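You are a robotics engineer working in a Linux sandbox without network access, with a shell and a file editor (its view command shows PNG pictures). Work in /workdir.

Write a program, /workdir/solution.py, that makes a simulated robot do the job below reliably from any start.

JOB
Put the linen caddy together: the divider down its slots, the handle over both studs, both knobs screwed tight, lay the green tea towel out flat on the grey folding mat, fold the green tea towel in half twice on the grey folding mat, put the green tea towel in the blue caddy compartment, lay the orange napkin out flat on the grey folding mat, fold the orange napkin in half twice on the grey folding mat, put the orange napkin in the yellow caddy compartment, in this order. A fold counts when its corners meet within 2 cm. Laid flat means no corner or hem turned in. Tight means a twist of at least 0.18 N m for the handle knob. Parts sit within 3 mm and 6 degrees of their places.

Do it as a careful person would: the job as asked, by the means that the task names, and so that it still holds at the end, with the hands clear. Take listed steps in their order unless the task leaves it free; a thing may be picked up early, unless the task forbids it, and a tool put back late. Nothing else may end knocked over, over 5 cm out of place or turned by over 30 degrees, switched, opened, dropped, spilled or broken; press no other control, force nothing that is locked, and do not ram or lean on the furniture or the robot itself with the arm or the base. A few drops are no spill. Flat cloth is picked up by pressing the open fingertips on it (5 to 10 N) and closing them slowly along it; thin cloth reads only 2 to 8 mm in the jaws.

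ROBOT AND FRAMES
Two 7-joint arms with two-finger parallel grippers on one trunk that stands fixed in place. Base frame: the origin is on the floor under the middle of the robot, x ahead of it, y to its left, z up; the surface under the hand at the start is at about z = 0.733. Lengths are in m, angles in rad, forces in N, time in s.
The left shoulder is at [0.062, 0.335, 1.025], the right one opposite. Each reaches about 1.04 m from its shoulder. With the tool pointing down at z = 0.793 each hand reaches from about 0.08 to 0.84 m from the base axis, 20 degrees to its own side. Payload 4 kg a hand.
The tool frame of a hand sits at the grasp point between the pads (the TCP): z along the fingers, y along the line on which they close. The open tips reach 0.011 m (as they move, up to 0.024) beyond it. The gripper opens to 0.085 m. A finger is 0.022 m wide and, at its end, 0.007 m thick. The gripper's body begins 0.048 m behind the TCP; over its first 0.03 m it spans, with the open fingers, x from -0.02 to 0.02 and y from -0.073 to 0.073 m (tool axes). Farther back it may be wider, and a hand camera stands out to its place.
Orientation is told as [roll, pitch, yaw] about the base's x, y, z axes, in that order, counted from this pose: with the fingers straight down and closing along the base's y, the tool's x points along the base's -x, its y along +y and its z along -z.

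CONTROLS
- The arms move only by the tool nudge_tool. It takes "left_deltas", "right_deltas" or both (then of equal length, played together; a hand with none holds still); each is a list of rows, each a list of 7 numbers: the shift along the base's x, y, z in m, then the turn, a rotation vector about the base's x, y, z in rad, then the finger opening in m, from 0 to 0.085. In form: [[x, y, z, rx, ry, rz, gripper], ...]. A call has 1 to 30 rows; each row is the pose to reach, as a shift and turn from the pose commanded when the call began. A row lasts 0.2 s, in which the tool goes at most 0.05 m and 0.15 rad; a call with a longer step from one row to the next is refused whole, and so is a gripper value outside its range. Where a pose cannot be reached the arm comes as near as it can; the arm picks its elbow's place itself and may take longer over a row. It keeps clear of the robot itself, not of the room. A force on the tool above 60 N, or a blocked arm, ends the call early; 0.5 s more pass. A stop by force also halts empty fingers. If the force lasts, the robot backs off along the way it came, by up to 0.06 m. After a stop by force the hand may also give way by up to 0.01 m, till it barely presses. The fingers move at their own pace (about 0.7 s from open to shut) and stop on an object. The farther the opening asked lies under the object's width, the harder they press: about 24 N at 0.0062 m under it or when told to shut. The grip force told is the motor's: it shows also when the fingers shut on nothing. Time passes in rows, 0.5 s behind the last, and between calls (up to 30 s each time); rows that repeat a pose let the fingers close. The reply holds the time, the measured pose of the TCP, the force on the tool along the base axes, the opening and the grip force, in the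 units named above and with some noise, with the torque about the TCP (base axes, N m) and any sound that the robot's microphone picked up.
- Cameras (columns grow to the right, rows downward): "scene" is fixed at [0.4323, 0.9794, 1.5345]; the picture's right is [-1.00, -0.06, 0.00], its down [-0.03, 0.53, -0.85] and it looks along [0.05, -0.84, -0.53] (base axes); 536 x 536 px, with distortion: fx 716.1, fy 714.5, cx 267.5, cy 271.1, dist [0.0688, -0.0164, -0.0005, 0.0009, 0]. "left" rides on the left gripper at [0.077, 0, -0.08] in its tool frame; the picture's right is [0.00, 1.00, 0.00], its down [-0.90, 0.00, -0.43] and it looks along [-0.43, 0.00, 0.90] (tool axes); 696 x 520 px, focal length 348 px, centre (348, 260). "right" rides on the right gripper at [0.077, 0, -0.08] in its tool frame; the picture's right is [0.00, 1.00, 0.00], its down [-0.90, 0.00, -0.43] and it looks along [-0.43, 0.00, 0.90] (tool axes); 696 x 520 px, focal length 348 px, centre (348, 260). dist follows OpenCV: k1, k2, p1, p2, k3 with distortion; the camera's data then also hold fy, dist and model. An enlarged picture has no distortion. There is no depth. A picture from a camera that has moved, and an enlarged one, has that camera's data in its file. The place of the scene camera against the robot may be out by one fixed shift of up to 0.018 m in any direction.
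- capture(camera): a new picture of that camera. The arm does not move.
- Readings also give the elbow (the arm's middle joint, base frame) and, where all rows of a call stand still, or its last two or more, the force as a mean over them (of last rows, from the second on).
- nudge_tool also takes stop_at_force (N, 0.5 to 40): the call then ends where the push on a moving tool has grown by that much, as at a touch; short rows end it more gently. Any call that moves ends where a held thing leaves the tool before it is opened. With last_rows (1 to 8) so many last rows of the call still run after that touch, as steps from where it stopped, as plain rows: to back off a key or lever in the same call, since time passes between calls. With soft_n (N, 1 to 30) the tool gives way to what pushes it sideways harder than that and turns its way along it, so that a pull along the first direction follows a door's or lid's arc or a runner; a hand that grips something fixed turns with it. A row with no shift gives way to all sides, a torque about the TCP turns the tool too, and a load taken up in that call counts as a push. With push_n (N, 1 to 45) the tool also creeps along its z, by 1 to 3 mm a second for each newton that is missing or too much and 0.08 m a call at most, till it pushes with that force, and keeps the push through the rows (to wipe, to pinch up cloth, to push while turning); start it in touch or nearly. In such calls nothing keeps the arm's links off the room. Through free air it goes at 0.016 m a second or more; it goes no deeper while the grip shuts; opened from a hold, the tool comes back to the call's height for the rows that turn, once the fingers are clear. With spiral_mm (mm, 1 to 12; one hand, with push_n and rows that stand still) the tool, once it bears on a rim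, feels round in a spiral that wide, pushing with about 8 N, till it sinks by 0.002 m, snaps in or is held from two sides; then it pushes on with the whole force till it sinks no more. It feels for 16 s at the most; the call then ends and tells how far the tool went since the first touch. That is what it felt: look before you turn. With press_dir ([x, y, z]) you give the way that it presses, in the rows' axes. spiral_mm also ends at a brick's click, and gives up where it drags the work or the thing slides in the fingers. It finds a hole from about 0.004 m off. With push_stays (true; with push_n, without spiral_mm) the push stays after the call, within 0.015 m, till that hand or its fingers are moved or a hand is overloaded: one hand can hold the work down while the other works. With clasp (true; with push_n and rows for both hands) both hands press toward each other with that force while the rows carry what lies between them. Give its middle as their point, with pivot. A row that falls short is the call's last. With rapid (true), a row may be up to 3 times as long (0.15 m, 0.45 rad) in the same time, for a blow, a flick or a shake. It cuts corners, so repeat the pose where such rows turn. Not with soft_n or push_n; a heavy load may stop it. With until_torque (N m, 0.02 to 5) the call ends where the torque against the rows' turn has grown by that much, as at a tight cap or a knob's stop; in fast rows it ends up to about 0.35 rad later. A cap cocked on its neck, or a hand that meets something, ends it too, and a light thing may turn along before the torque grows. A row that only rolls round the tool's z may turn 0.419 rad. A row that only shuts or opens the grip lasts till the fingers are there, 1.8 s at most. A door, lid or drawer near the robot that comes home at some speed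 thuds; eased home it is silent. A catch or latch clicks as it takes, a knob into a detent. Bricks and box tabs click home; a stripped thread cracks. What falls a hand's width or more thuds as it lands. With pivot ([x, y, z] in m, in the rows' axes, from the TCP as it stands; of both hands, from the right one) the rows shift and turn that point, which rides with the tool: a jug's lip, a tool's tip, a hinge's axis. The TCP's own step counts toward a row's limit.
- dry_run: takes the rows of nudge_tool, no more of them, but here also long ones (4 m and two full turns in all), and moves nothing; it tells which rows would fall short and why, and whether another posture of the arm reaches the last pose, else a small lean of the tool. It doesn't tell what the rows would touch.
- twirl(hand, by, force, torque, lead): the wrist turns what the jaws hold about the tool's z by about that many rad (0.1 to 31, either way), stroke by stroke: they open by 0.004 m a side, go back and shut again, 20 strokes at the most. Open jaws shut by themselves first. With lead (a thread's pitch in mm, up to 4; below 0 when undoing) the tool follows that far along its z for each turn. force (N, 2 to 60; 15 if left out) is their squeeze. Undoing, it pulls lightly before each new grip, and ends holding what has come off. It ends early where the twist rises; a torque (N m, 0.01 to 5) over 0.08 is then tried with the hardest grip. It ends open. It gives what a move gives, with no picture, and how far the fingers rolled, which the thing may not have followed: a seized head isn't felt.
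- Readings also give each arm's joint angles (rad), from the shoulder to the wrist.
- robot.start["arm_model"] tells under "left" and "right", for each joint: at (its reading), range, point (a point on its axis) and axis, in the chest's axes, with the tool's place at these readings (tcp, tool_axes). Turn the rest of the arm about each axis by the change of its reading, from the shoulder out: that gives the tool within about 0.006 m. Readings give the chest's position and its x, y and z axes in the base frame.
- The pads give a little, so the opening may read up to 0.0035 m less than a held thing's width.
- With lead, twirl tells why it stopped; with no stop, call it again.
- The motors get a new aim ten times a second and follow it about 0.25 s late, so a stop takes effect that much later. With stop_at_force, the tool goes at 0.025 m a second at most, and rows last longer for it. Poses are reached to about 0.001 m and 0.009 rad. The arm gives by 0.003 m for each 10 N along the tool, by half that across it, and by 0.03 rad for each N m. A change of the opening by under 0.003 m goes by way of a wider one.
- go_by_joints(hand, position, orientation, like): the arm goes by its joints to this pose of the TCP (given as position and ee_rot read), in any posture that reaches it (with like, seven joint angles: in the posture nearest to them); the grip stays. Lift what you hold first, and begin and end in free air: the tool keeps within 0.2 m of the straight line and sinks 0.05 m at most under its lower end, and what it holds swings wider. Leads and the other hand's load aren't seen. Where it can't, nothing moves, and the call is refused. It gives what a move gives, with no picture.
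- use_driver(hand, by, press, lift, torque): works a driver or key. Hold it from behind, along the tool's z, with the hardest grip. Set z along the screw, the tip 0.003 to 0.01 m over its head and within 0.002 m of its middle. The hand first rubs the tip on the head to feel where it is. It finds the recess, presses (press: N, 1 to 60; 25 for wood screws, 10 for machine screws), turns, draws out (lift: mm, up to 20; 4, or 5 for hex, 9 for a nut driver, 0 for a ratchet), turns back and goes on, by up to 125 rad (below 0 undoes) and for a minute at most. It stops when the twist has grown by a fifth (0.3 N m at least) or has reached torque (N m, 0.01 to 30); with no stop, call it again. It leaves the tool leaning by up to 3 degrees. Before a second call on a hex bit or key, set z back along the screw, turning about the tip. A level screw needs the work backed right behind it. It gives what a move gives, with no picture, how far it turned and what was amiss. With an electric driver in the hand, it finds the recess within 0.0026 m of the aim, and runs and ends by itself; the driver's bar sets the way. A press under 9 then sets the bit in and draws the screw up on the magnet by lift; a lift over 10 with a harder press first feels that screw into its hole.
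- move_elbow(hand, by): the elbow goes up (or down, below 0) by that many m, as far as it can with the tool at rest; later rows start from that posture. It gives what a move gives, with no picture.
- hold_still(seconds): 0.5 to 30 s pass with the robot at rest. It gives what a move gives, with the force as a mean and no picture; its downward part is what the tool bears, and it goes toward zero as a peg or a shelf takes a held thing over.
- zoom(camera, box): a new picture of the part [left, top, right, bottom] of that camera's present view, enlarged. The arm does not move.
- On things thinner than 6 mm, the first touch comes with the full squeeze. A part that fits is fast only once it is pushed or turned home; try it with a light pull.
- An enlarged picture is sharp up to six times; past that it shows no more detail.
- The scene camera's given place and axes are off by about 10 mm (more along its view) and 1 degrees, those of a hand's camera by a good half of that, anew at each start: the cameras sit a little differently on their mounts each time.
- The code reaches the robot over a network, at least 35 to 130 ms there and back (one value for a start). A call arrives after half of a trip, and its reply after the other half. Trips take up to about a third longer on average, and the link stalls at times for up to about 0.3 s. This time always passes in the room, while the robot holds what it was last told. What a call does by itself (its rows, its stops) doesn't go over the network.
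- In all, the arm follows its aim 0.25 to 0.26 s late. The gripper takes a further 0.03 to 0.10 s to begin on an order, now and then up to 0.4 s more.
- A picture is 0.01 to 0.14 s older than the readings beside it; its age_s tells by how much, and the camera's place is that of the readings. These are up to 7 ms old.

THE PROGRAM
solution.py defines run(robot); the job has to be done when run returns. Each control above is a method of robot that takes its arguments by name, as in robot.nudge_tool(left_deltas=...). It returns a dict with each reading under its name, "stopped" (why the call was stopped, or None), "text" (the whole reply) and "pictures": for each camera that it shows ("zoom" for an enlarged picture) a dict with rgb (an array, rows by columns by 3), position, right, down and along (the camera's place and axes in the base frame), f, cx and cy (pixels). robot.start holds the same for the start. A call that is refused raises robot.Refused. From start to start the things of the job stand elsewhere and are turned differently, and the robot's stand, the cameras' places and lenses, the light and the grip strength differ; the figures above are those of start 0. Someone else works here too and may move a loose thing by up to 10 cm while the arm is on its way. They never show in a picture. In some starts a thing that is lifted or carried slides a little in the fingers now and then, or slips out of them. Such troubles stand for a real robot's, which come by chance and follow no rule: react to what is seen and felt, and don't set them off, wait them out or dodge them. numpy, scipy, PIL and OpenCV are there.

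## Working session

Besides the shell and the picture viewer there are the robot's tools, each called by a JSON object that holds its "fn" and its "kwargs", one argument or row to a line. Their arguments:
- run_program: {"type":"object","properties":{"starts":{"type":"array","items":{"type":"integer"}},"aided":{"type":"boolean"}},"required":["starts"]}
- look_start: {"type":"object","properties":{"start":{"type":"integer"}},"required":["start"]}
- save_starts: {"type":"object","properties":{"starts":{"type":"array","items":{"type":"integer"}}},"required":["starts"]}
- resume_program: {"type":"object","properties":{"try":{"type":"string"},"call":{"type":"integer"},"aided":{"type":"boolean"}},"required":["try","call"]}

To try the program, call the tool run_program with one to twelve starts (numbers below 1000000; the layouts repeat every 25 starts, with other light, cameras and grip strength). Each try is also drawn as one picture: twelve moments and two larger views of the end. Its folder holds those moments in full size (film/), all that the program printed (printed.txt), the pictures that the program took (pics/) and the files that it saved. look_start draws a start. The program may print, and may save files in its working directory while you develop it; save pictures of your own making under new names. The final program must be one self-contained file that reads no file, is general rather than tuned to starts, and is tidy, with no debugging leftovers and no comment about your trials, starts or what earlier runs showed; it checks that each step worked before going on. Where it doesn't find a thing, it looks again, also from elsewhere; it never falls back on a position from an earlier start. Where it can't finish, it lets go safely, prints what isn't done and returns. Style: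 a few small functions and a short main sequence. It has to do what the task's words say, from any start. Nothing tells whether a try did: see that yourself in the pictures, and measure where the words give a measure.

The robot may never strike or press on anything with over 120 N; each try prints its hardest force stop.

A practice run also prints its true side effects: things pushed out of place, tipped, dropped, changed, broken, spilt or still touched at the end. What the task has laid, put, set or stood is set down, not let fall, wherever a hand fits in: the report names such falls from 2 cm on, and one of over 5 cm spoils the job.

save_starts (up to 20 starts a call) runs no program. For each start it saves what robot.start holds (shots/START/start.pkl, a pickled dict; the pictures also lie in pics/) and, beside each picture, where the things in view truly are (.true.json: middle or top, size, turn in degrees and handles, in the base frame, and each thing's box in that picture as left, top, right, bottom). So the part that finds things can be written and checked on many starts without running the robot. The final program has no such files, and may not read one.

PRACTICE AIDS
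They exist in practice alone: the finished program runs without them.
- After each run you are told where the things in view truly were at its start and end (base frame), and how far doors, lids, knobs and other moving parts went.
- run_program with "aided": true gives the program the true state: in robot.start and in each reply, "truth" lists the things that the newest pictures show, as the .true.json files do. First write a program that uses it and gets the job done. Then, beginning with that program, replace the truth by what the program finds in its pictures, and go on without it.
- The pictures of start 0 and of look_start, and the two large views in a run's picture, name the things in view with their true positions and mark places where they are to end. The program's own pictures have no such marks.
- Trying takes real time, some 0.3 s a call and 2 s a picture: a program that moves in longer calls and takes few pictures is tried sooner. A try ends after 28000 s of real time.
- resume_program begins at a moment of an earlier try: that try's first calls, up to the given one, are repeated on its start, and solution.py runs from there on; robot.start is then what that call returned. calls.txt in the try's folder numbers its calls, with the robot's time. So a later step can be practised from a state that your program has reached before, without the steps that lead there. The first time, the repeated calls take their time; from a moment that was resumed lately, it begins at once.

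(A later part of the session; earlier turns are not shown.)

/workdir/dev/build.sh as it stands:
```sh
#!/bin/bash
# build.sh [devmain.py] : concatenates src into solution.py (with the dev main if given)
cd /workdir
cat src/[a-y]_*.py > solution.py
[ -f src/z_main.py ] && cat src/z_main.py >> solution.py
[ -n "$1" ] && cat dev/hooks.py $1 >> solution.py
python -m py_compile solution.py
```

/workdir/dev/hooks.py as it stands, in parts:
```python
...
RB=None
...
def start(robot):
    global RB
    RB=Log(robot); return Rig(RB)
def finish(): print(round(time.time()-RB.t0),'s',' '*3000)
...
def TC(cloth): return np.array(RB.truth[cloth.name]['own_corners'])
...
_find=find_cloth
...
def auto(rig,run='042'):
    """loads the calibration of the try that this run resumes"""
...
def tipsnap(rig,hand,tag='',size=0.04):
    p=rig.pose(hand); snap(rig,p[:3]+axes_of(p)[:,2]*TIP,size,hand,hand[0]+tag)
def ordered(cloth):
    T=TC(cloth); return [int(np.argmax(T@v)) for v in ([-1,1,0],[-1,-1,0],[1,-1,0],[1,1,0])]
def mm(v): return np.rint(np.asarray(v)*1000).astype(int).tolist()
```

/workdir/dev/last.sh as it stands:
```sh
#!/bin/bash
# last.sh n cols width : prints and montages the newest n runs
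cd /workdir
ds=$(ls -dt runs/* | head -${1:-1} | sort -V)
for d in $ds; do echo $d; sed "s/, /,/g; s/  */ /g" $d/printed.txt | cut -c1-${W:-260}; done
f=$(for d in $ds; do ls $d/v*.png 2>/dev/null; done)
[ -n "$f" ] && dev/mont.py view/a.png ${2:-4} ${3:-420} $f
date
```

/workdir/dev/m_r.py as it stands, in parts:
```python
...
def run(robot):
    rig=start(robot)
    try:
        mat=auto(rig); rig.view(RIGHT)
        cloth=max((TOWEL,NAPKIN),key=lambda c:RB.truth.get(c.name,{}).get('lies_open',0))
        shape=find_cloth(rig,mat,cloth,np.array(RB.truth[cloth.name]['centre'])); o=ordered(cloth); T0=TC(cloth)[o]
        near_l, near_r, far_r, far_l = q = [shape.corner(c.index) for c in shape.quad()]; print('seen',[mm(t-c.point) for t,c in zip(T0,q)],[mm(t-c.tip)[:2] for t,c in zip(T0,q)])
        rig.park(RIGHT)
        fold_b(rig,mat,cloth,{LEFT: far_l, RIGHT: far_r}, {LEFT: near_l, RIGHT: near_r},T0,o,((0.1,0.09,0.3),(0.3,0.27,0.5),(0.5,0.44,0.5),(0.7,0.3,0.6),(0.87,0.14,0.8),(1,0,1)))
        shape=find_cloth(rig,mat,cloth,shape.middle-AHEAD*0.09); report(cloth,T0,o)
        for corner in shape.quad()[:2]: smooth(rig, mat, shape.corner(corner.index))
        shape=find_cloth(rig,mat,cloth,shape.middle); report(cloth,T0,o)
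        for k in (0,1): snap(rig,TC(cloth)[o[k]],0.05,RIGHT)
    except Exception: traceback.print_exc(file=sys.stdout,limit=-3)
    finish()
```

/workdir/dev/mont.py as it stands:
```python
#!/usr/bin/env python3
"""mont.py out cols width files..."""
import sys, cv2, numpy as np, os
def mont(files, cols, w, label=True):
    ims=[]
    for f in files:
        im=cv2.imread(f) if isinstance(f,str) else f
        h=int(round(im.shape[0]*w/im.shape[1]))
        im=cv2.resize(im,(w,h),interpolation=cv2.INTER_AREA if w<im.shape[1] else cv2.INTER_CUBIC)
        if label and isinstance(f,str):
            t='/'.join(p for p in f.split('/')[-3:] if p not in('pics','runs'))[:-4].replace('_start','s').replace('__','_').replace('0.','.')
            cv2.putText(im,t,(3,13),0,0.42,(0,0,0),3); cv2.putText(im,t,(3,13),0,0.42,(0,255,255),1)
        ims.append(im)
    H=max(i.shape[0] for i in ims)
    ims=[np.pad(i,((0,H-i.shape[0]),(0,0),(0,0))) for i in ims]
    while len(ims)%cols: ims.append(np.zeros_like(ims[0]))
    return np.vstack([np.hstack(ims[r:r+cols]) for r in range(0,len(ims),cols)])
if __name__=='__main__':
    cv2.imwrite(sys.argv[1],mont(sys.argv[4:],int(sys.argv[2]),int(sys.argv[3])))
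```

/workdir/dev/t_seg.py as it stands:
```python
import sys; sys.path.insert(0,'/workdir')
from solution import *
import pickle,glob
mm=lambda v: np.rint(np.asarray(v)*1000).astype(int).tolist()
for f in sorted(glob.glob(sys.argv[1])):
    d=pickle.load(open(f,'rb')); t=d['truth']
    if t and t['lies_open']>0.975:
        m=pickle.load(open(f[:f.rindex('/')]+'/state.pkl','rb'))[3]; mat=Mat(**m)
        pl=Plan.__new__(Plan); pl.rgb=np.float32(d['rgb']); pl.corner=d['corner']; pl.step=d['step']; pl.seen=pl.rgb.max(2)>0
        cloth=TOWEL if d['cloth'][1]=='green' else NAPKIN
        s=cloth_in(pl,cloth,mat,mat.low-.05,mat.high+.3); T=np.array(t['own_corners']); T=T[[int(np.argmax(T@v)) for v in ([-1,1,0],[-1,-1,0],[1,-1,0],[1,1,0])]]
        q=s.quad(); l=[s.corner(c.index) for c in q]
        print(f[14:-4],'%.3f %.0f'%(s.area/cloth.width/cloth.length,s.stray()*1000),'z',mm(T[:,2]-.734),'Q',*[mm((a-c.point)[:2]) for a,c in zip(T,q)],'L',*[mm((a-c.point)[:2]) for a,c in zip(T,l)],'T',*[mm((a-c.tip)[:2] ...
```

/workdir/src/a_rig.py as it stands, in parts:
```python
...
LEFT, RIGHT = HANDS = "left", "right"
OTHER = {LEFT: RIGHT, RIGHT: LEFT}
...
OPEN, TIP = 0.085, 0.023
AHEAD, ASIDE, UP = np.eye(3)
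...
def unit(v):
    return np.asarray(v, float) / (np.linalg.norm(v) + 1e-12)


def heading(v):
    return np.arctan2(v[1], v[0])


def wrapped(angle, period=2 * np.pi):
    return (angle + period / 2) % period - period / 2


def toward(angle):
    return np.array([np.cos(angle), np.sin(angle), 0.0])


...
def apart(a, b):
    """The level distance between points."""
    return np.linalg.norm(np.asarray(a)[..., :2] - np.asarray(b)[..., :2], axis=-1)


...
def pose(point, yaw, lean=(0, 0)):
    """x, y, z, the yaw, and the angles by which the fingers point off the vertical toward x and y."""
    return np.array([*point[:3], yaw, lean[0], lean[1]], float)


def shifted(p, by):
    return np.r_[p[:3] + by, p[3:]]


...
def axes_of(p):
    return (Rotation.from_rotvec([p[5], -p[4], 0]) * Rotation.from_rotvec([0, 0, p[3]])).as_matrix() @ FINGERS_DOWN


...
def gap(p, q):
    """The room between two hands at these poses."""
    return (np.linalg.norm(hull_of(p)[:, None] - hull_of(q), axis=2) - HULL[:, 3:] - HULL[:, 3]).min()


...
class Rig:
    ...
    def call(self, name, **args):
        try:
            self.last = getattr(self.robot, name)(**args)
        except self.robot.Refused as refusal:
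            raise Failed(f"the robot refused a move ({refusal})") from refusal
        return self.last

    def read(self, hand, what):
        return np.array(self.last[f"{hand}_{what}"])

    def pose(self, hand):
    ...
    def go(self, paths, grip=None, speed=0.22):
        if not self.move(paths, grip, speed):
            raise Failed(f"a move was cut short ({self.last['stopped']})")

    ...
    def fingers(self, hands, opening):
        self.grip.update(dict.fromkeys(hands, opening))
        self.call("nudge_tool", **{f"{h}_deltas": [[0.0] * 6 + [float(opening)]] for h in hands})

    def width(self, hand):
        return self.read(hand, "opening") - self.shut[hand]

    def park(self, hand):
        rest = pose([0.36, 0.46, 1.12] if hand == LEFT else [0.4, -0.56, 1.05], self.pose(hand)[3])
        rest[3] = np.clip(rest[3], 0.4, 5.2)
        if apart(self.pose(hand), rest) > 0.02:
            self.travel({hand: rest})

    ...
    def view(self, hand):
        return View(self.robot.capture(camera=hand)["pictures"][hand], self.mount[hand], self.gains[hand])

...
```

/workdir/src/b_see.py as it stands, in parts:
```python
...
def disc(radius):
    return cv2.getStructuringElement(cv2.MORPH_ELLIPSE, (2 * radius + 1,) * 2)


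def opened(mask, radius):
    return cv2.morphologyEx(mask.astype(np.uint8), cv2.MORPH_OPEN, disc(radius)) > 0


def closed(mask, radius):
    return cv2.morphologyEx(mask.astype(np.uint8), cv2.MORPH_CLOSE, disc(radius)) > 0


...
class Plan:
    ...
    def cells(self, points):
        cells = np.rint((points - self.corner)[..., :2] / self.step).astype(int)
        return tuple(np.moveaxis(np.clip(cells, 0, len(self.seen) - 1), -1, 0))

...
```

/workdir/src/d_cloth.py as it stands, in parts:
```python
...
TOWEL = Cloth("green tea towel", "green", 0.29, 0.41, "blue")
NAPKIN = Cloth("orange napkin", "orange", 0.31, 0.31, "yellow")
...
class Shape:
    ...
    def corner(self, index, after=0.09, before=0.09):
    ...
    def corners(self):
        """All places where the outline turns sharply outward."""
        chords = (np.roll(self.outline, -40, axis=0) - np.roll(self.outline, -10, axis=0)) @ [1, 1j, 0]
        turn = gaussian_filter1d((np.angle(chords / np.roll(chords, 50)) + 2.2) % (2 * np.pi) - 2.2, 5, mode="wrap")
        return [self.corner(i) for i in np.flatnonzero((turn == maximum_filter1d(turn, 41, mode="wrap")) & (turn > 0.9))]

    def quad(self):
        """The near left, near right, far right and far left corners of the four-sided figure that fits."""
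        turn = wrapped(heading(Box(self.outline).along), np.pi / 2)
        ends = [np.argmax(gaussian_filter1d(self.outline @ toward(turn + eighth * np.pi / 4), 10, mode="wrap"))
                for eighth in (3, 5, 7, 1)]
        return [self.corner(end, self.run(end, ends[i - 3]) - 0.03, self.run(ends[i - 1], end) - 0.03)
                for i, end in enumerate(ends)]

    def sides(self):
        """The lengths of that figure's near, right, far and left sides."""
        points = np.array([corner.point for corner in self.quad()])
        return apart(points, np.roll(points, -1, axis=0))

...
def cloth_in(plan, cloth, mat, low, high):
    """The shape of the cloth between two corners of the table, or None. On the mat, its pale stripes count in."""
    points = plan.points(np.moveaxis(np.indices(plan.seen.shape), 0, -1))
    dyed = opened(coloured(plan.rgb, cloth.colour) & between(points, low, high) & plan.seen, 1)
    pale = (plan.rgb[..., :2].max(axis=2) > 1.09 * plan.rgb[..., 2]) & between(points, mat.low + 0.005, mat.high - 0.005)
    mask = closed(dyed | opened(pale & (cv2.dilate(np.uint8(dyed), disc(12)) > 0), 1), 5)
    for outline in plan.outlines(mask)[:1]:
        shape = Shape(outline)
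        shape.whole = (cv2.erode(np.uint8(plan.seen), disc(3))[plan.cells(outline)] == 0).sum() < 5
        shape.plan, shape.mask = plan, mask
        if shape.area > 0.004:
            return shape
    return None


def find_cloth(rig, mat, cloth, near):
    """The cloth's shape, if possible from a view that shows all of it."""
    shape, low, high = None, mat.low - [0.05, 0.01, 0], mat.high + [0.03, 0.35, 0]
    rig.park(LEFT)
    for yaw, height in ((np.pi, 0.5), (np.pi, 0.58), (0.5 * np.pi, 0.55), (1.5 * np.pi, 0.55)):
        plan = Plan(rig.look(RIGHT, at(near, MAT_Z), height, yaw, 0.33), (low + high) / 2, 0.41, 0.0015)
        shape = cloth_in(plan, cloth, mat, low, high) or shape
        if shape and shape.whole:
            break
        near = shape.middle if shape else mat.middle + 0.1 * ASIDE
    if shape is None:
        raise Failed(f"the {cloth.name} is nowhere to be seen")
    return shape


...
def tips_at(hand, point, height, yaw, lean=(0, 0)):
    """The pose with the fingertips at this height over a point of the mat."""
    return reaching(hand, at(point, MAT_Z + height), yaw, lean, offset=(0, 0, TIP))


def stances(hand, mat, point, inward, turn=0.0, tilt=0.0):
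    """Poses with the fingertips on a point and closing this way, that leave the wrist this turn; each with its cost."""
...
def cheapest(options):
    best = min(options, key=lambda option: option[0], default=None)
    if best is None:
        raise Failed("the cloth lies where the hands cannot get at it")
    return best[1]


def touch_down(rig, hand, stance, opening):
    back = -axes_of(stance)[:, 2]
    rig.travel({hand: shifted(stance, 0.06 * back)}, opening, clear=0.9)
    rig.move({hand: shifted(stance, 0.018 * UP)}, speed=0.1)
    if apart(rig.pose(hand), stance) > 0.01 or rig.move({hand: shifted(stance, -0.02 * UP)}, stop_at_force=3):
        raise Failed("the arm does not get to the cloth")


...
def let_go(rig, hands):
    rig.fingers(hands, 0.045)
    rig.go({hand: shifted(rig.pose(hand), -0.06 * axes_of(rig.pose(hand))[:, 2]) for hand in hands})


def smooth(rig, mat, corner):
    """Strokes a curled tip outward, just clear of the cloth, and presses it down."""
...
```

```bash
cd /workdir && python - <<'EOF'
s=open('src/d_cloth.py').read()
s=s.replace('''    mask = closed(dyed | opened(pale & (cv2.dilate(np.uint8(dyed), disc(12)) > 0), 1), 5)
''','''    mask = closed(dyed | shrunk(pale, 2) & ~shrunk(~dyed, 12), 5)
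''').replace("(cv2.erode(np.uint8(plan.seen), disc(3))[plan.cells(outline)] == 0).sum() < 5","np.sum(~shrunk(plan.seen, 3)[plan.cells(outline)]) < 5")
s=s.replace("(low + high) / 2, 0.41, 0.0015)","(low + high) / 2 + 0.003 * UP, 0.41, 0.0015)")
open('src/d_cloth.py','w').write(s)
s=open('src/b_see.py').read()
s=s.replace('''def opened(''','''def shrunk(mask, radius):
    return cv2.erode(mask.astype(np.uint8), disc(radius)) > 0


def opened(''')
open('src/b_see.py','w').write(s)
s=open('dev/m_r.py').read()
s='INSIDE=0.045\n'+s.replace("q = [shape.corner(c.index) for c in shape.quad()]","q = shape.quad()")
open('dev/m_r.py','w').write(s)
EOF
dev/build.sh; python dev/t_seg.py 'runs/042_start*/s[0-9]*.pkl' | sed 's/, /,/g' | cut -c1-70; dev/build.sh dev/m_r.py
```

```text
11/s07 0.991 5 z [1,0,13,3] Q [5,7] [-1,5] [-2,1] [-1,0] L [2,11] [-1,
11/s17 1.006 6 z [0,0,7,6] Q [2,4] [3,4] [-3,0] [3,-11] L [3,4] [2,1] 
13/s08 0.983 16 z [0,0,10,15] Q [1,-1] [-4,2] [-2,4] [-20,-21] L [-1,2
13/s09 0.995 9 z [0,0,9,13] Q [0,-4] [-5,1] [-3,3] [-8,-12] L [0,-3] [
13/s18 0.989 5 z [0,0,2,6] Q [0,1] [2,3] [-6,-5] [2,-11] L [0,1] [4,1]
4/s07 0.974 14 z [5,0,16,12] Q [0,0] [-4,-6] [-16,14] [1,2] L [-4,0] [
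4/s08 0.975 15 z [5,0,4,9] Q [0,-1] [-4,-6] [-13,8] [1,1] L [-4,-1] [-
4/s09 0.975 14 z [5,0,4,9] Q [0,-1] [-4,-7] [-13,8] [1,0] L [-4,0] [-4
4/s10 0.987 13 z [0,0,10,0] Q [0,3] [9,8] [-3,0] [3,-5] L [-2,2] [10,6
4/s11 0.991 6 z [0,0,11,0] Q [1,3] [-1,1] [-3,0] [4,-5] L [0,3] [1,1] 
4/s22 1.004 5 z [8,5,3,11] Q [7,-3] [1,2] [-2,-2] [-5,-7] L [7,-1] [0,
9/s04 0.982 20 z [4,0,16,8] Q [1,6] [0,3] [-32,33] [2,-1] L [0,5] [-3,
9/s05 0.989 6 z [4,0,19,8] Q [1,6] [0,3] [-3,6] [4,-1] L [1,5] [-3,1] 
9/s06 0.999 7 z [0,20,9,0] Q [3,3] [7,6] [1,-1] [-4,-8] L [-2,5] [5,7]
```

{"fn": "resume_program", "kwargs": {
  "try": "042_start11",
  "call": 205,
  "aided": true
}}

```text
start 11: the program ran to its end; ended at 520 s after 53 calls; force stops 0; side effects: none; picture: runs/045_start11/film.png
truly, at the start (base frame, m): caddy divider middle [0.327, -0.205, 0.761], turned 87.0 degrees; caddy handle middle [0.584, -0.222, 0.741], turned 6.0 degrees; handle knob middle [0.362, -0.456, 0.744], turned 138.0 degrees; handle knob middle [0.505, -0.376, 0.744], turned 36.0 degrees; green tea towel middle [0.294, 0.027, 0.747], its own corners [[0.287, 0.116, 0.731], [0.251, 0.057, 0.733], [0.389, -0.057, 0.734], [0.313, 0.005, 0.781]], 26% lying open; grey folding mat top [0.5, -0.285, 0.733], turned -90.0 degrees; blue caddy compartment top [0.378, -0.645, 0.736], turned -90.0 degrees; orange napkin middle [0.58, 0.085, 0.746], its own corners [[0.623, 0.095, 0.732], [0.668, 0.046, 0.734], [0.582, -0.029, 0.731], [0.518, 0.2, 0.732]], 31% lying open; yellow caddy compartment top [0.621, -0.645, 0.736], turned -90.0 degrees; linen caddy middle [0.49, -0.645, 0.805], turned -90.0 degrees; fountain tower middle [0.44, 0.278, 0.797], turned -90.0 degrees; fountain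 auger middle [0.535, 0.297, 0.819], turned -90.0 degrees; small tier middle [0.325, 0.293, 0.743], turned -90.0 degrees
truly, at the end (base frame, m): caddy divider middle [0.51, -0.646, 0.764], turned 90.0 degrees; caddy handle middle [0.51, -0.645, 0.858], turned 90.0 degrees; handle knob middle [0.51, -0.762, 0.883], turned 138.0 degrees; handle knob middle [0.51, -0.528, 0.883], turned 36.0 degrees; green tea towel middle [0.407, -0.227, 0.736], its own corners [[0.323, -0.085, 0.746], [0.32, -0.364, 0.746], [0.294, -0.368, 0.734], [0.304, -0.077, 0.735]], 51% lying open; grey folding mat top [0.5, -0.285, 0.733], turned -90.0 degrees; blue caddy compartment top [0.378, -0.644, 0.736], turned -90.0 degrees; orange napkin middle [0.58, 0.084, 0.745], its own corners [[0.625, 0.094, 0.731], [0.668, 0.046, 0.732], [0.583, -0.028, 0.731], [0.517, 0.2, 0.732]], 31% lying open; yellow caddy compartment top [0.621, -0.645, 0.736], turned -90.0 degrees; fountain base middle [0.44, 0.533, 0.772], turned -90.0 degrees; fountain tower middle [0.44, 0.278, 0.797], turned -90.0 degrees; fountain crown middle [0.3, 0.398, 0.742], turned -90.0 degrees; tier spacer middle [0.29, 0.492, 0.738], turned -90.0 degrees; medium tier middle [0.425, 0.383, 0.743], turned -90.0 degrees; fountain auger middle [0.535, 0.297, 0.819], turned -90.0 degrees; tier spacer middle [0.29, 0.572, 0.738], turned -90.0 degrees
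```

```bash
cd /workdir && W=600 dev/last.sh 1 4 400
```

```text
runs/045_start11
042_start11
|0@3 o98 seen [[4,8,-1],[-2,5,-2],[-2,1,11],[-1,0,1]] [[-1,13],[-6,1],[1,-2],[3,4]]
r2.1 l2.0 [0,-7,3] [2,0,1] [0,0] [0,0];[0,0] [0,0];[0,0] [0,0];[[-21,-6,4],[1,0,1]]
[0,0] [0,0];[0,0] [0,0];[-5,1] [-9,2];|7@35 o51_m36,34 top-bot [30,-13,14] [31,9,12] botmove [-5,1,0] [-9,2,0]
|8@49 o51_m23,29 top-bot [19,-8,11] [26,4,12] botmove [-6,2,0] [-9,1,0]
83 s 
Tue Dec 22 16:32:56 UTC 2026
```

View /workdir/view/a.png

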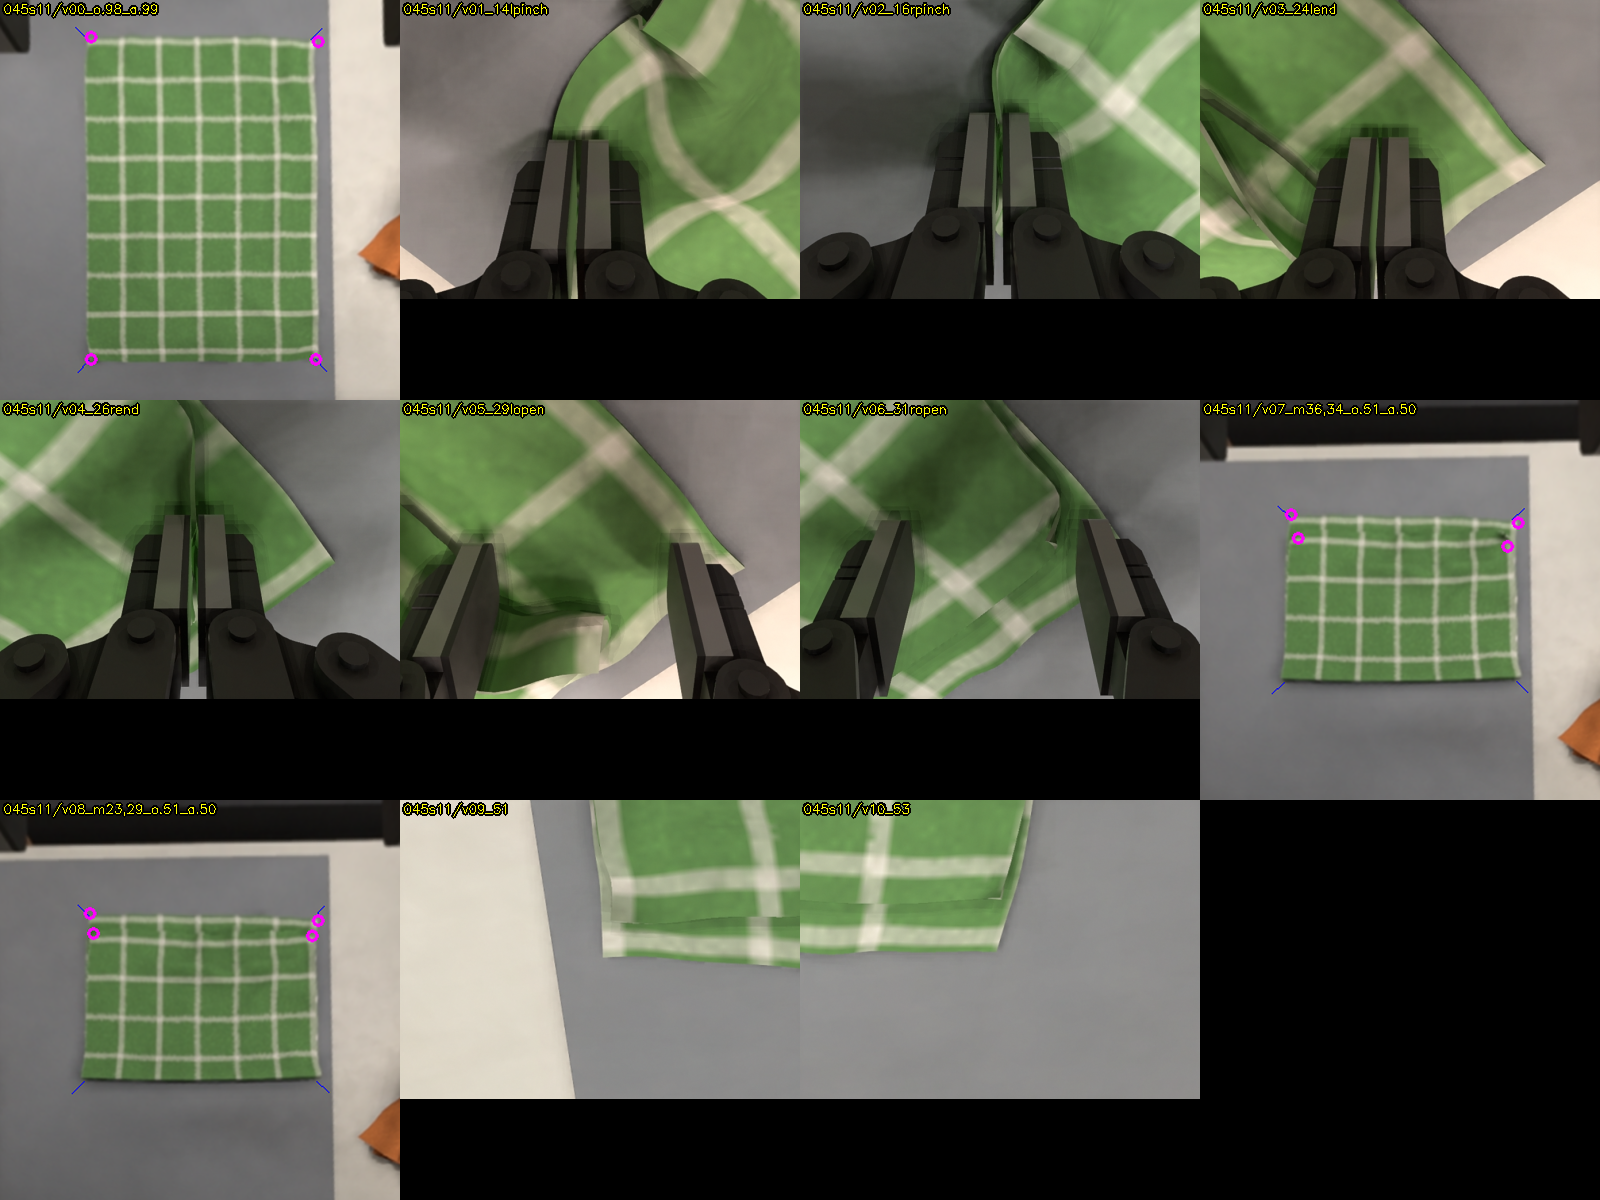

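```bash
cd /workdir && cp dev/m_r.py dev/m_fold1.py && cat >> dev/hooks.py <<'EOF'
def held(rig,cloth,h):
    p=rig.pose(h); A=axes_of(p); tip=p[:3]+A[:,2]*TIP; T=TC(cloth); return mm((T[np.argmin(np.linalg.norm(T-tip,axis=1))]-tip)@A)
EOF
cat > dev/m_p.py <<'EOF'
def pinch2(rig, hand, stance, inward, opening, push, share=1.0, n=6):
    across = axes_of(stance)[:, 1]
    slide = across * np.sign(across @ inward) * opening / 2
    touch_down(rig, hand, shifted(stance, -slide), opening)
    rows = [[*map(float, slide * part*share), 0.0, 0.0, 0.0, opening * (1 - part)] for part in np.arange(-3, n+1).clip(0) / n]
    rig.call("nudge_tool", push_n=push, **{f"{hand}_deltas": rows})
    rig.grip[hand] = 0.0
def run(robot):
    rig=start(robot)
    try:
        mat=auto(rig); rig.view(RIGHT)
        cloth=max((TOWEL,NAPKIN),key=lambda c:RB.truth.get(c.name,{}).get('lies_open',0)); o=ordered(cloth)
        for ins,out,tilt,push in VARIANTS:
          print(ins,out,tilt,push)
          for k in (2,0,3,1):
            shape=_find(rig,mat,cloth,np.array(RB.truth[cloth.name]['centre'])); c=shape.quad()[k]; z0=TC(cloth)[o[k]][2]
            st=cheapest(stances(RIGHT,mat,c.point+c.inward*ins,c.inward,0,tilt))
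            pinch2(rig,RIGHT,st,c.inward,ins+out,push); tipsnap(rig,RIGHT); p=rig.pose(RIGHT); h0=held(rig,cloth,RIGHT)
            rig.go({RIGHT:[shifted(p,0.003*UP),shifted(p,0.003*UP-c.inward*0.035)]},speed=0.06)
            p=rig.pose(RIGHT); tip=p[:3]+axes_of(p)[:,2]*TIP; T=TC(cloth)[o]
            print(' ',k,'z0',mm(z0-.734),'w%.1f'%(rig.width(RIGHT)*1000),'held',h0,'depth',mm(np.hypot(cloth.width,cloth.length)-apart(tip,T[k-2])),end=' ')
            rig.go({RIGHT:shifted(p,0.006*UP)}); let_go(rig,[RIGHT]); T=TC(cloth)[o]; print('after',mm([np.hypot(cloth.width,cloth.length)-apart(T[k],T[k-2]),T[k][2]-.734]))
    except Exception: traceback.print_exc(file=sys.stdout,limit=-3)
    finish()
EOF
(echo "VARIANTS=[(0.04,0.007,0.015,8),(0.032,0.007,0.015,8)]"; cat dev/m_p.py) > dev/m_r.py; dev/build.sh dev/m_r.py
```

```text
(no output)
```

{"fn": "resume_program", "kwargs": {
  "try": "042_start11",
  "call": 205,
  "aided": true
}}

```text
start 11: the program ran to its end; ended at 599 s after 97 calls; force stops 0; side effects: none; picture: runs/046_start11/film.png
truly, at the start (base frame, m): caddy divider middle [0.327, -0.205, 0.761], turned 87.0 degrees; caddy handle middle [0.584, -0.222, 0.741], turned 6.0 degrees; handle knob middle [0.362, -0.456, 0.744], turned 138.0 degrees; handle knob middle [0.505, -0.376, 0.744], turned 36.0 degrees; green tea towel middle [0.294, 0.027, 0.747], its own corners [[0.287, 0.116, 0.731], [0.251, 0.057, 0.733], [0.389, -0.057, 0.734], [0.313, 0.005, 0.781]], 26% lying open; grey folding mat top [0.5, -0.285, 0.733], turned -90.0 degrees; blue caddy compartment top [0.378, -0.645, 0.736], turned -90.0 degrees; orange napkin middle [0.58, 0.085, 0.746], its own corners [[0.623, 0.095, 0.732], [0.668, 0.046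, 0.734], [0.582, -0.029, 0.731], [0.518, 0.2, 0.732]], 31% lying open; yellow caddy compartment top [0.621, -0.645, 0.736], turned -90.0 degrees; linen caddy middle [0.49, -0.645, 0.805], turned -90.0 degrees; fountain tower middle [0.44, 0.278, 0.797], turned -90.0 degrees; fountain auger middle [0.535, 0.297, 0.819], turned -90.0 degrees; small tier middle [0.325, 0.293, 0.743], turned -90.0 degrees
truly, at the end (base frame, m): caddy divider middle [0.51, -0.646, 0.764], turned 90.0 degrees; caddy handle middle [0.51, -0.645, 0.858], turned 90.0 degrees; handle knob middle [0.51, -0.762, 0.883], turned 138.0 degrees; handle knob middle [0.51, -0.528, 0.883], turned 36.0 degrees; green tea towel middle [0.51, -0.229, 0.735], its own corners [[0.716, -0.086, 0.737], [0.702, -0.365, 0.751], [0.311, -0.37, 0.734], [0.32, -0.091, 0.741]], 97% lying open; grey folding mat top [0.5, -0.285, 0.733], turned -90.0 degrees; blue caddy compartment top [0.378, -0.644, 0.736], turned -90.0 degrees; orange napkin middle [0.58, 0.084, 0.745], its own corners [[0.625, 0.094, 0.731], [0.668, 0.046, 0.732], [0.583, -0.028, 0.731], [0.517, 0.2, 0.732]], 31% lying open; yellow caddy compartment top [0.621, -0.645, 0.736], turned -90.0 degrees; linen caddy middle [0.49, -0.644, 0.805], turned -90.0 degrees; fountain base middle [0.44, 0.533, 0.772], turned -90.0 degrees; fountain tower middle [0.44, 0.278, 0.797], turned -90.0 degrees; fountain crown middle [0.3, 0.398, 0.742], turned -90.0 degrees; tier spacer middle [0.29, 0.492, 0.738], turned -90.0 degrees; medium tier middle [0.425, 0.383, 0.743], turned -90.0 degrees; tier spacer middle [0.29, 0.572, 0.738], turned -90.0 degrees
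```

```bash
cd /workdir && (echo "VARIANTS=[(0.046,-0.008,0.0,8),(0.04,0.007,0.0,8)]"; cat dev/m_p.py) > dev/m_r.py; dev/build.sh dev/m_r.py
```

```text
(no output)
```

{"fn": "resume_program", "kwargs": {
  "try": "042_start11",
  "call": 205,
  "aided": true
}}

```text
start 11: the program ran to its end; ended at 598 s after 97 calls; force stops 0; side effects: none; picture: runs/047_start11/film.png
truly, at the start (base frame, m): caddy divider middle [0.327, -0.205, 0.761], turned 87.0 degrees; caddy handle middle [0.584, -0.222, 0.741], turned 6.0 degrees; handle knob middle [0.362, -0.456, 0.744], turned 138.0 degrees; handle knob middle [0.505, -0.376, 0.744], turned 36.0 degrees; green tea towel middle [0.294, 0.027, 0.747], its own corners [[0.287, 0.116, 0.731], [0.251, 0.057, 0.733], [0.389, -0.057, 0.734], [0.313, 0.005, 0.781]], 26% lying open; grey folding mat top [0.5, -0.285, 0.733], turned -90.0 degrees; blue caddy compartment top [0.378, -0.645, 0.736], turned -90.0 degrees; orange napkin middle [0.58, 0.085, 0.746], its own corners [[0.623, 0.095, 0.732], [0.668, 0.046, 0.734], [0.582, -0.029, 0.731], [0.518, 0.2, 0.732]], 31% lying open; yellow caddy compartment top [0.621, -0.645, 0.736], turned -90.0 degrees; linen caddy middle [0.49, -0.645, 0.805], turned -90.0 degrees; fountain tower middle [0.44, 0.278, 0.797], turned -90.0 degrees; fountain auger middle [0.535, 0.297, 0.819], turned -90.0 degrees; small tier middle [0.325, 0.293, 0.743], turned -90.0 degrees
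truly, at the end (base frame, m): caddy divider middle [0.51, -0.646, 0.764], turned 90.0 degrees; caddy handle middle [0.51, -0.645, 0.858], turned 90.0 degrees; handle knob middle [0.51, -0.762, 0.883], turned 138.0 degrees; handle knob middle [0.51, -0.528, 0.883], turned 36.0 degrees; green tea towel middle [0.516, -0.229, 0.735], its own corners [[0.719, -0.089, 0.743], [0.712, -0.362, 0.745], [0.315, -0.372, 0.736], [0.326, -0.095, 0.743]], 97% lying open; grey folding mat top [0.5, -0.285, 0.733], turned -90.0 degrees; blue caddy compartment top [0.378, -0.644, 0.736], turned -90.0 degrees; orange napkin middle [0.58, 0.084, 0.745], its own corners [[0.625, 0.094, 0.731], [0.668, 0.046, 0.732], [0.583, -0.028, 0.731], [0.517, 0.2, 0.732]], 31% lying open; yellow caddy compartment top [0.621, -0.645, 0.736], turned -90.0 degrees; linen caddy middle [0.49, -0.644, 0.805], turned -90.0 degrees; fountain base middle [0.44, 0.533, 0.772], turned -90.0 degrees; fountain tower middle [0.44, 0.278, 0.797], turned -90.0 degrees; fountain crown middle [0.3, 0.398, 0.742], turned -90.0 degrees; tier spacer middle [0.29, 0.492, 0.738], turned -90.0 degrees; medium tier middle [0.425, 0.383, 0.743], turned -90.0 degrees; tier spacer middle [0.29, 0.572, 0.738], turned -90.0 degrees
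```

```bash
cd /workdir && W=600 dev/last.sh 2 4 300
```

```text
runs/046_start11
042_start11
0.04 0.007 0.015 8
 2 z0 13 w2.6 held [1,0,-18] depth 38 after [21,18]
 0 z0 1 w2.1 held [5,0,-1] depth 57 after [50,0]
 3 z0 2 w1.7 held [4,0,-17] depth 38 after [6,12]
 1 z0 0 w2.2 held [-3,1,-3] depth 39 after [6,0]
0.032 0.007 0.015 8
 2 z0 18 w1.5 held [3,0,-16] depth 42 after [31,17]
 0 z0 8 w2.4 held [3,-1,-8] depth 43 after [31,7]
 3 z0 12 w1.5 held [-3,0,-14] depth 29 after [4,4]
 1 z0 0 w1.4 held [-5,1,1] depth 31 after [8,0]
118 s 
runs/047_start11
042_start11
0.046 -0.008 0.0 8
 2 z0 13 w2.6 held [0,-7,2] depth 45 after [15,5]
 0 z0 1 w2.1 held [9,-10,3] depth 49 after [24,0]
 3 z0 2 w2.0 held [1,8,2] depth 44 after [9,0]
 1 z0 0 w2.1 held [-7,7,3] depth 49 after [10,2]
0.04 0.007 0.0 8
 2 z0 6 w3.0 held [3,0,-7] depth 47 after [28,9]
 0 z0 0 w2.4 held [5,0,-1] depth 47 after [31,9]
 3 z0 1 w1.5 held [-5,0,0] depth 38 after [11,9]
 1 z0 3 w1.7 held [3,0,-12] depth 42 after [9,2]
117 s 
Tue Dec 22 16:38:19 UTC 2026
```

View /workdir/view/a.png

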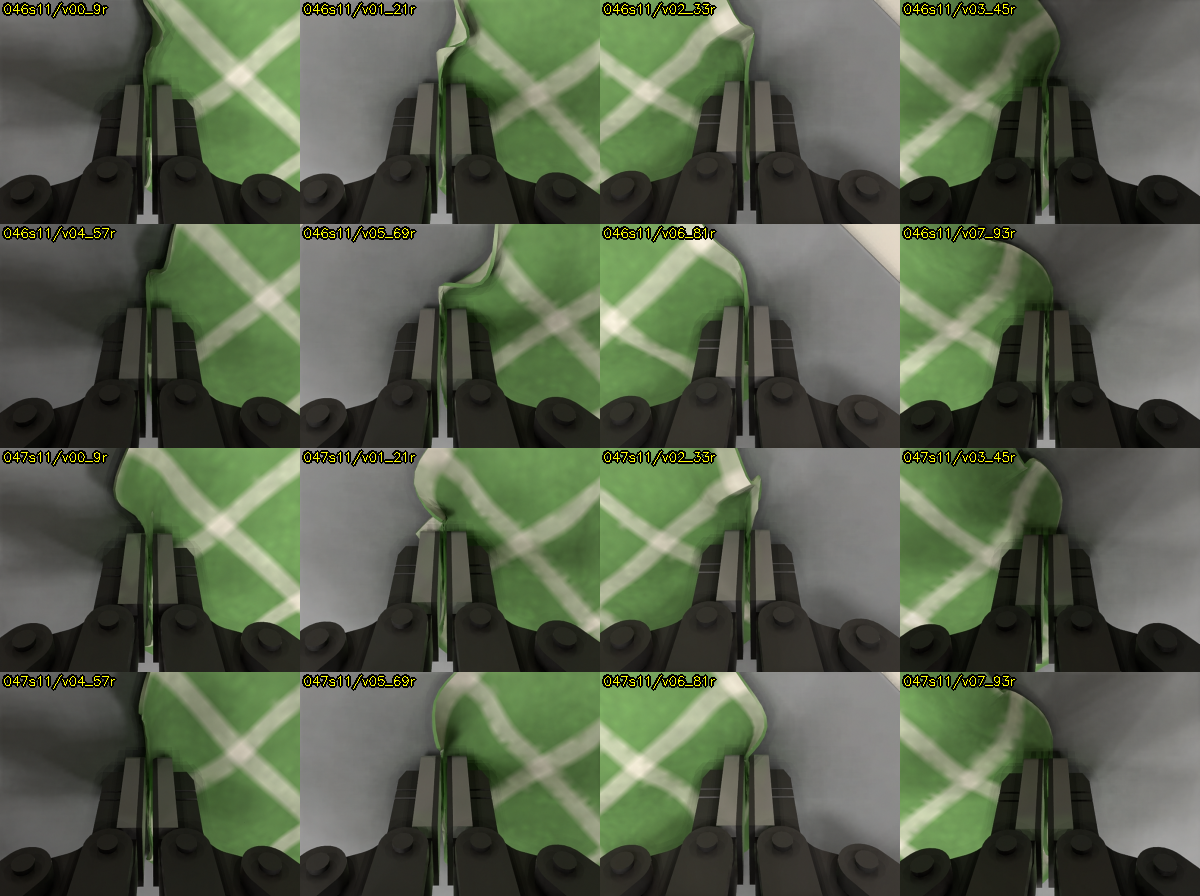

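```bash
cd /workdir
cat > dev/m_f.py <<'EOF'
def pinch2(rig, hand, stance, inward, opening, push=8, n=6):
    across = axes_of(stance)[:, 1]
    slide = across * np.sign(across @ inward) * opening / 2
    touch_down(rig, hand, shifted(stance, -slide), opening)
    rows = [[*map(float, slide * part), 0.0, 0.0, 0.0, opening * (1 - part)] for part in np.arange(-3, n+1).clip(0) / n]
    rig.call("nudge_tool", push_n=push, **{f"{hand}_deltas": rows})
    rig.grip[hand] = 0.0; print(f'{hand[0]}{rig.width(hand)*1000:.1f}',end=' ')
def arc(hand, stance, start, end, inward, lean, excess, share):
    way=unit(end-start); D=apart(start,end); hem=np.cross(UP,way); out=[]
    for along,up,slope in ((0.01,0.025,0.5),(0.04,0.05,1.2),(D/2,D/2-0.005,1.57),(0.6*D,0.4*D+excess,1.65),(D-0.04,0.04+excess,1.9),(D-0.012,0.012+excess,2.4),(D,0.009,np.pi)):
        yaw=np.arctan2((inward@hem)*np.cos(slope),inward@way); tilt=np.arcsin((inward@hem)*np.sin(slope))*share
        out.append(tips_at(hand,start+way*along,up,stance[3]+yaw-wrapped(heading(inward)-heading(way)),toward(heading(hem)+yaw)*tilt+lean))
    return out
def fold_c(rig, mat, cloth, corners, goals, P):
    poses,paths,ways={}, {}, {}
    for h in HANDS:
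        c,g=corners[h],goals[h]; p=P[h]; way=unit(g.point-c.point); hem=np.cross(UP,way)
        skew=wrapped(heading(c.inward)-heading(way)); ways[h]=inward=toward(heading(way)+skew*p['skew'])
        off=c.inward*p['mid']+inward*(p['ins']-p['mid']); start=c.point+off
        off=off-inward*p['short']; end=g.point+off-2*way*(off@way)
        poses[h]=cheapest((cost+2*np.linalg.norm(q[4:]-p['lean'][:2])+(toward(q[3])@(corners[OTHER[h]].point-c.point)<0),q) for cost,q in stances(h,mat,start,inward,-2*skew*p['skew'],p['tilt']))
        paths[h]=arc(h,poses[h],start,end,inward,np.array(p['lean']),p['excess'],p['share'])
    print('gap',mm([gap(*poses.values())]+[gap(a,b) for a,b in zip(*paths.values())]),end=' ')
    rig.park(RIGHT)
    for h in HANDS: pinch2(rig,h,poses[h],ways[h],P[h]['open'])
    for h in HANDS: tipsnap(rig,h,'pinch'); print(held(rig,cloth,h),end=' ')
    rig.go(paths,speed=0.11); print([v[:70] for k,v in rig.last.items() if 'reach' in k],end=' ')
    for h in HANDS: tipsnap(rig,h,'end'); print(held(rig,cloth,h),end=' ')
    rig.fingers(HANDS,0.045)
    rig.go({hand: shifted(rig.pose(hand), 0.06*UP-goals[hand].inward*0.03) for hand in HANDS})
def run(robot):
    rig=start(robot)
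    try:
        mat=auto(rig); rig.view(RIGHT)
        cloth=max((TOWEL,NAPKIN),key=lambda c:RB.truth.get(c.name,{}).get('lies_open',0))
        shape=_find(rig,mat,cloth,np.array(RB.truth[cloth.name]['centre'])); o=ordered(cloth); T0=TC(cloth)[o]
        near_l, near_r, far_r, far_l = q = shape.quad(); print('seen',[mm(t-c.point)[:2] for t,c in zip(T0,q)])
        fold_c(rig,mat,cloth,{LEFT: far_l, RIGHT: far_r}, {LEFT: near_l, RIGHT: near_r},{h:P1 for h in HANDS})
        def report():
            T=TC(cloth)[o]; print('top-bot',mm(T[3]-T[0]),mm(T[2]-T[1]),'botmove',mm(T[0]-T0[0]),mm(T[1]-T0[1]),'sides',mm(shape.sides()))
        print(); shape=find_cloth(rig,mat,cloth,shape.middle-AHEAD*0.09); report()
        for corner in shape.quad()[:2]: smooth(rig, mat, corner)
        shape=find_cloth(rig,mat,cloth,shape.middle); report(); T0=TC(cloth)[o]
        near_l, near_r, far_r, far_l = shape.quad()
        fold_c(rig,mat,cloth,{LEFT: near_r, RIGHT: far_r}, {LEFT: near_l, RIGHT: far_l},P2)
        def report():
            T=TC(cloth)[o]; print('Tl,Tr,Br',mm(T[[3,2,1]]-T[0]),'botmove',mm(T[0]-T0[0]),'sides',mm(shape.sides()))
        print(); shape=find_cloth(rig,mat,cloth,shape.middle+ASIDE*0.07); report()
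        smooth(rig, mat, shape.quad()[0])
        shape=find_cloth(rig,mat,cloth,shape.middle); report()
    except Exception: traceback.print_exc(file=sys.stdout,limit=-3)
    finish()
P1=dict(skew=1,mid=0,ins=0.046,open=0.038,tilt=0,short=0.006,lean=[0,0,0],excess=0.019,share=1)
P2={LEFT:dict(skew=1,mid=0,ins=0.04,open=0.048,tilt=0.03,short=0.006,lean=[0,-0.4,0],excess=0.022,share=0.4),
    RIGHT:dict(skew=0,mid=0.024,ins=0.042,open=0.045,tilt=0.03,short=0.006,lean=[0,0,0],excess=0.022,share=0)}
EOF
dev/build.sh dev/m_f.py
```

```text
(no output)
```

{"fn": "resume_program", "kwargs": {
  "try": "042_start11",
  "call": 205,
  "aided": true
}}

```text
start 11: the program ran to its end; ended at 569 s after 72 calls; force stops 0; side effects: none; picture: runs/048_start11/film.png
truly, at the start (base frame, m): caddy divider middle [0.327, -0.205, 0.761], turned 87.0 degrees; caddy handle middle [0.584, -0.222, 0.741], turned 6.0 degrees; handle knob middle [0.362, -0.456, 0.744], turned 138.0 degrees; handle knob middle [0.505, -0.376, 0.744], turned 36.0 degrees; green tea towel middle [0.294, 0.027, 0.747], its own corners [[0.287, 0.116, 0.731], [0.251, 0.057, 0.733], [0.389, -0.057, 0.734], [0.313, 0.005, 0.781]], 26% lying open; grey folding mat top [0.5, -0.285, 0.733], turned -90.0 degrees; blue caddy compartment top [0.378, -0.645, 0.736], turned -90.0 degrees; orange napkin middle [0.58, 0.085, 0.746], its own corners [[0.623, 0.095, 0.732], [0.668, 0.046, 0.734], [0.582, -0.029, 0.731], [0.518, 0.2, 0.732]], 31% lying open; yellow caddy compartment top [0.621, -0.645, 0.736], turned -90.0 degrees; linen caddy middle [0.49, -0.645, 0.805], turned -90.0 degrees; fountain tower middle [0.44, 0.278, 0.797], turned -90.0 degrees; fountain auger middle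 [0.535, 0.297, 0.819], turned -90.0 degrees; small tier middle [0.325, 0.293, 0.743], turned -90.0 degrees
truly, at the end (base frame, m): caddy divider middle [0.51, -0.646, 0.764], turned 90.0 degrees; caddy handle middle [0.51, -0.645, 0.858], turned 90.0 degrees; handle knob middle [0.51, -0.762, 0.883], turned 138.0 degrees; handle knob middle [0.51, -0.528, 0.883], turned 36.0 degrees; green tea towel middle [0.38, -0.16, 0.738], its own corners [[0.282, -0.082, 0.734], [0.286, -0.08, 0.747], [0.296, -0.1, 0.744], [0.302, -0.072, 0.735]], 26% lying open; grey folding mat top [0.5, -0.285, 0.733], turned -90.0 degrees; blue caddy compartment top [0.378, -0.644, 0.736], turned -90.0 degrees; orange napkin middle [0.58, 0.084, 0.745], its own corners [[0.625, 0.094, 0.731], [0.668, 0.046, 0.732], [0.583, -0.028, 0.731], [0.517, 0.2, 0.732]], 31% lying open; yellow caddy compartment top [0.621, -0.645, 0.736], turned -90.0 degrees; fountain base middle [0.44, 0.533, 0.772], turned -90.0 degrees; fountain tower middle [0.44, 0.278, 0.797], turned -90.0 degrees; fountain crown middle [0.3, 0.398, 0.742], turned -90.0 degrees; tier spacer middle [0.29, 0.492, 0.738], turned -90.0 degrees; medium tier middle [0.425, 0.383, 0.743], turned -90.0 degrees; fountain auger middle [0.535, 0.297, 0.819], turned -90.0 degrees; tier spacer middle [0.29, 0.572, 0.738], turned -90.0 degrees
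```

{"fn": "resume_program", "kwargs": {
  "try": "042_start11",
  "call": 329,
  "aided": true
}}

```text
start 11: the program ran to its end; ended at 767 s after 17 calls; force stops 0; side effects: orange napkin is still touched; picture: runs/049_start11/film.png
truly, at the start (base frame, m): caddy divider middle [0.327, -0.205, 0.761], turned 87.0 degrees; caddy handle middle [0.584, -0.222, 0.741], turned 6.0 degrees; handle knob middle [0.362, -0.456, 0.744], turned 138.0 degrees; handle knob middle [0.505, -0.376, 0.744], turned 36.0 degrees; green tea towel middle [0.294, 0.027, 0.747], its own corners [[0.287, 0.116, 0.731], [0.251, 0.057, 0.733], [0.389, -0.057, 0.734], [0.313, 0.005, 0.781]], 26% lying open; grey folding mat top [0.5, -0.285, 0.733], turned -90.0 degrees; blue caddy compartment top [0.378, -0.645, 0.736], turned -90.0 degrees; orange napkin middle [0.58, 0.085, 0.746], its own corners [[0.623, 0.095, 0.732], [0.668, 0.046, 0.734], [0.582, -0.029, 0.731], [0.518, 0.2, 0.732]], 31% lying open; yellow caddy compartment top [0.621, -0.645, 0.736], turned -90.0 degrees; linen caddy middle [0.49, -0.645, 0.805], turned -90.0 degrees; fountain tower middle [0.44, 0.278, 0.797], turned -90.0 degrees; fountain auger middle [0.535, 0.297, 0.819], turned -90.0 degrees; small tier middle [0.325, 0.293, 0.743], turned -90.0 degrees
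truly, at the end (base frame, m): caddy divider middle [0.501, -0.66, 0.764], turned 92.0 degrees; caddy handle middle [0.501, -0.66, 0.858], turned 92.0 degrees; handle knob middle [0.505, -0.777, 0.883], turned 140.0 degrees; handle knob middle [0.497, -0.543, 0.883], turned 41.0 degrees; green tea towel middle [0.355, -0.665, 0.746], its own corners [[0.295, -0.771, 0.737], [0.264, -0.564, 0.75], [0.244, -0.566, 0.764], [0.261, -0.766, 0.747]], 33% lying open; blue caddy compartment top [0.369, -0.664, 0.736], turned -88.0 degrees; orange napkin middle [0.464, -0.246, 0.747], its own corners [[0.381, -0.129, 0.751], [0.387, -0.083, 0.734], [0.376, -0.394, 0.734], [0.462, -0.355, 0.805]], 51% lying open; yellow caddy compartment top [0.612, -0.657, 0.736], turned -88.0 degrees; linen caddy middle [0.481, -0.661, 0.805], turned -88.0 degrees; fountain tower middle [0.44, 0.278, 0.797], turned -90.0 degrees; fountain auger middle [0.535, 0.297, 0.819], turned -90.0 degrees; peg stand middle [0.535, 0.297, 0.741], turned -90.0 degrees; small tier middle [0.325, 0.293, 0.743], turned -90.0 degrees
```

```bash
cd /workdir && W=600 dev/last.sh 2 6 300
```

```text
runs/048_start11
042_start11
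seen [[4,8],[-2,5],[-2,1],[-1,0]]
gap [77,135,205,224,221,212,178,56] l1.6 r2.5 [-4,-12,3] [3,-11,2] [] [-5,-14,7] [2,-11,2] 
|4@27 o49_m24,42 top-bot [-16,-15,9] [24,23,26] botmove [-1,0,0] [-1,0,0] sides [292,197,293,203]
|5@41 o50_m23,7 top-bot [-19,-13,1] [-4,-5,3] botmove [-2,-4,0] [-8,-6,1] sides [295,201,293,201]
gap [10,16,44,48,47,44,35,36] l2.4 r8.2 [3,0,-2] [-161,9,-4] [] [3,0,-2] [-159,-6,-11] 
|10@64 o26_m32 Tl,Tr,Br [[-19,-11,3],[-3,-24,15],[-1,-30,11]] botmove [-7,11,0] sides [160,204,134,215]
|11@72 o26_m30 Tl,Tr,Br [[-20,-10,-1],[-16,-8,12],[-6,-28,9]] botmove [-6,11,0] sides [159,205,135,211]
145 s 
runs/049_start11
042_start11
seen [[1,4],[3,3],[-3,1],[4,-11]]
gap [85,159,229,248,245,235,202,81] l1.6 r2.0 [9,-1,2] [2,-9,2] Traceback (most recent call last):
 File "solution.py",line 1082,in run
 fold_c(rig,mat,cloth,{LEFT: far_l,RIGHT: far_r},{LEFT: near_l,RIGHT: near_r},{h:P1 for h in HANDS})
 ~~~~~~^^^^^^^^^^^^^^^^^^^^^^^^^^^^^^^^^^^^^^^^^^^^^^^^^^^^^^^^^^^^^^^^^^^^^^^^^^^^^^^^^^^^^^^^^^^^^^^^
 File "solution.py",line 1071,in fold_c
 rig.go(paths,speed=0.11); print([v[:70] for k,v in rig.last.items() if 'reach' in k],end=' ')
 ~~~~~~^^^^^^^^^^^^^^^^^^
 File "solution.py",line 176,in go
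 raise Failed(f"a move was cut short ({self.last['stopped']})")
<run_path>.Failed: a move was cut short (stopped in row 19 (left hand): the held thing left the tool; the commanded pose is now the measured one)
35 s 
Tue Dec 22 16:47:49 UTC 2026
```

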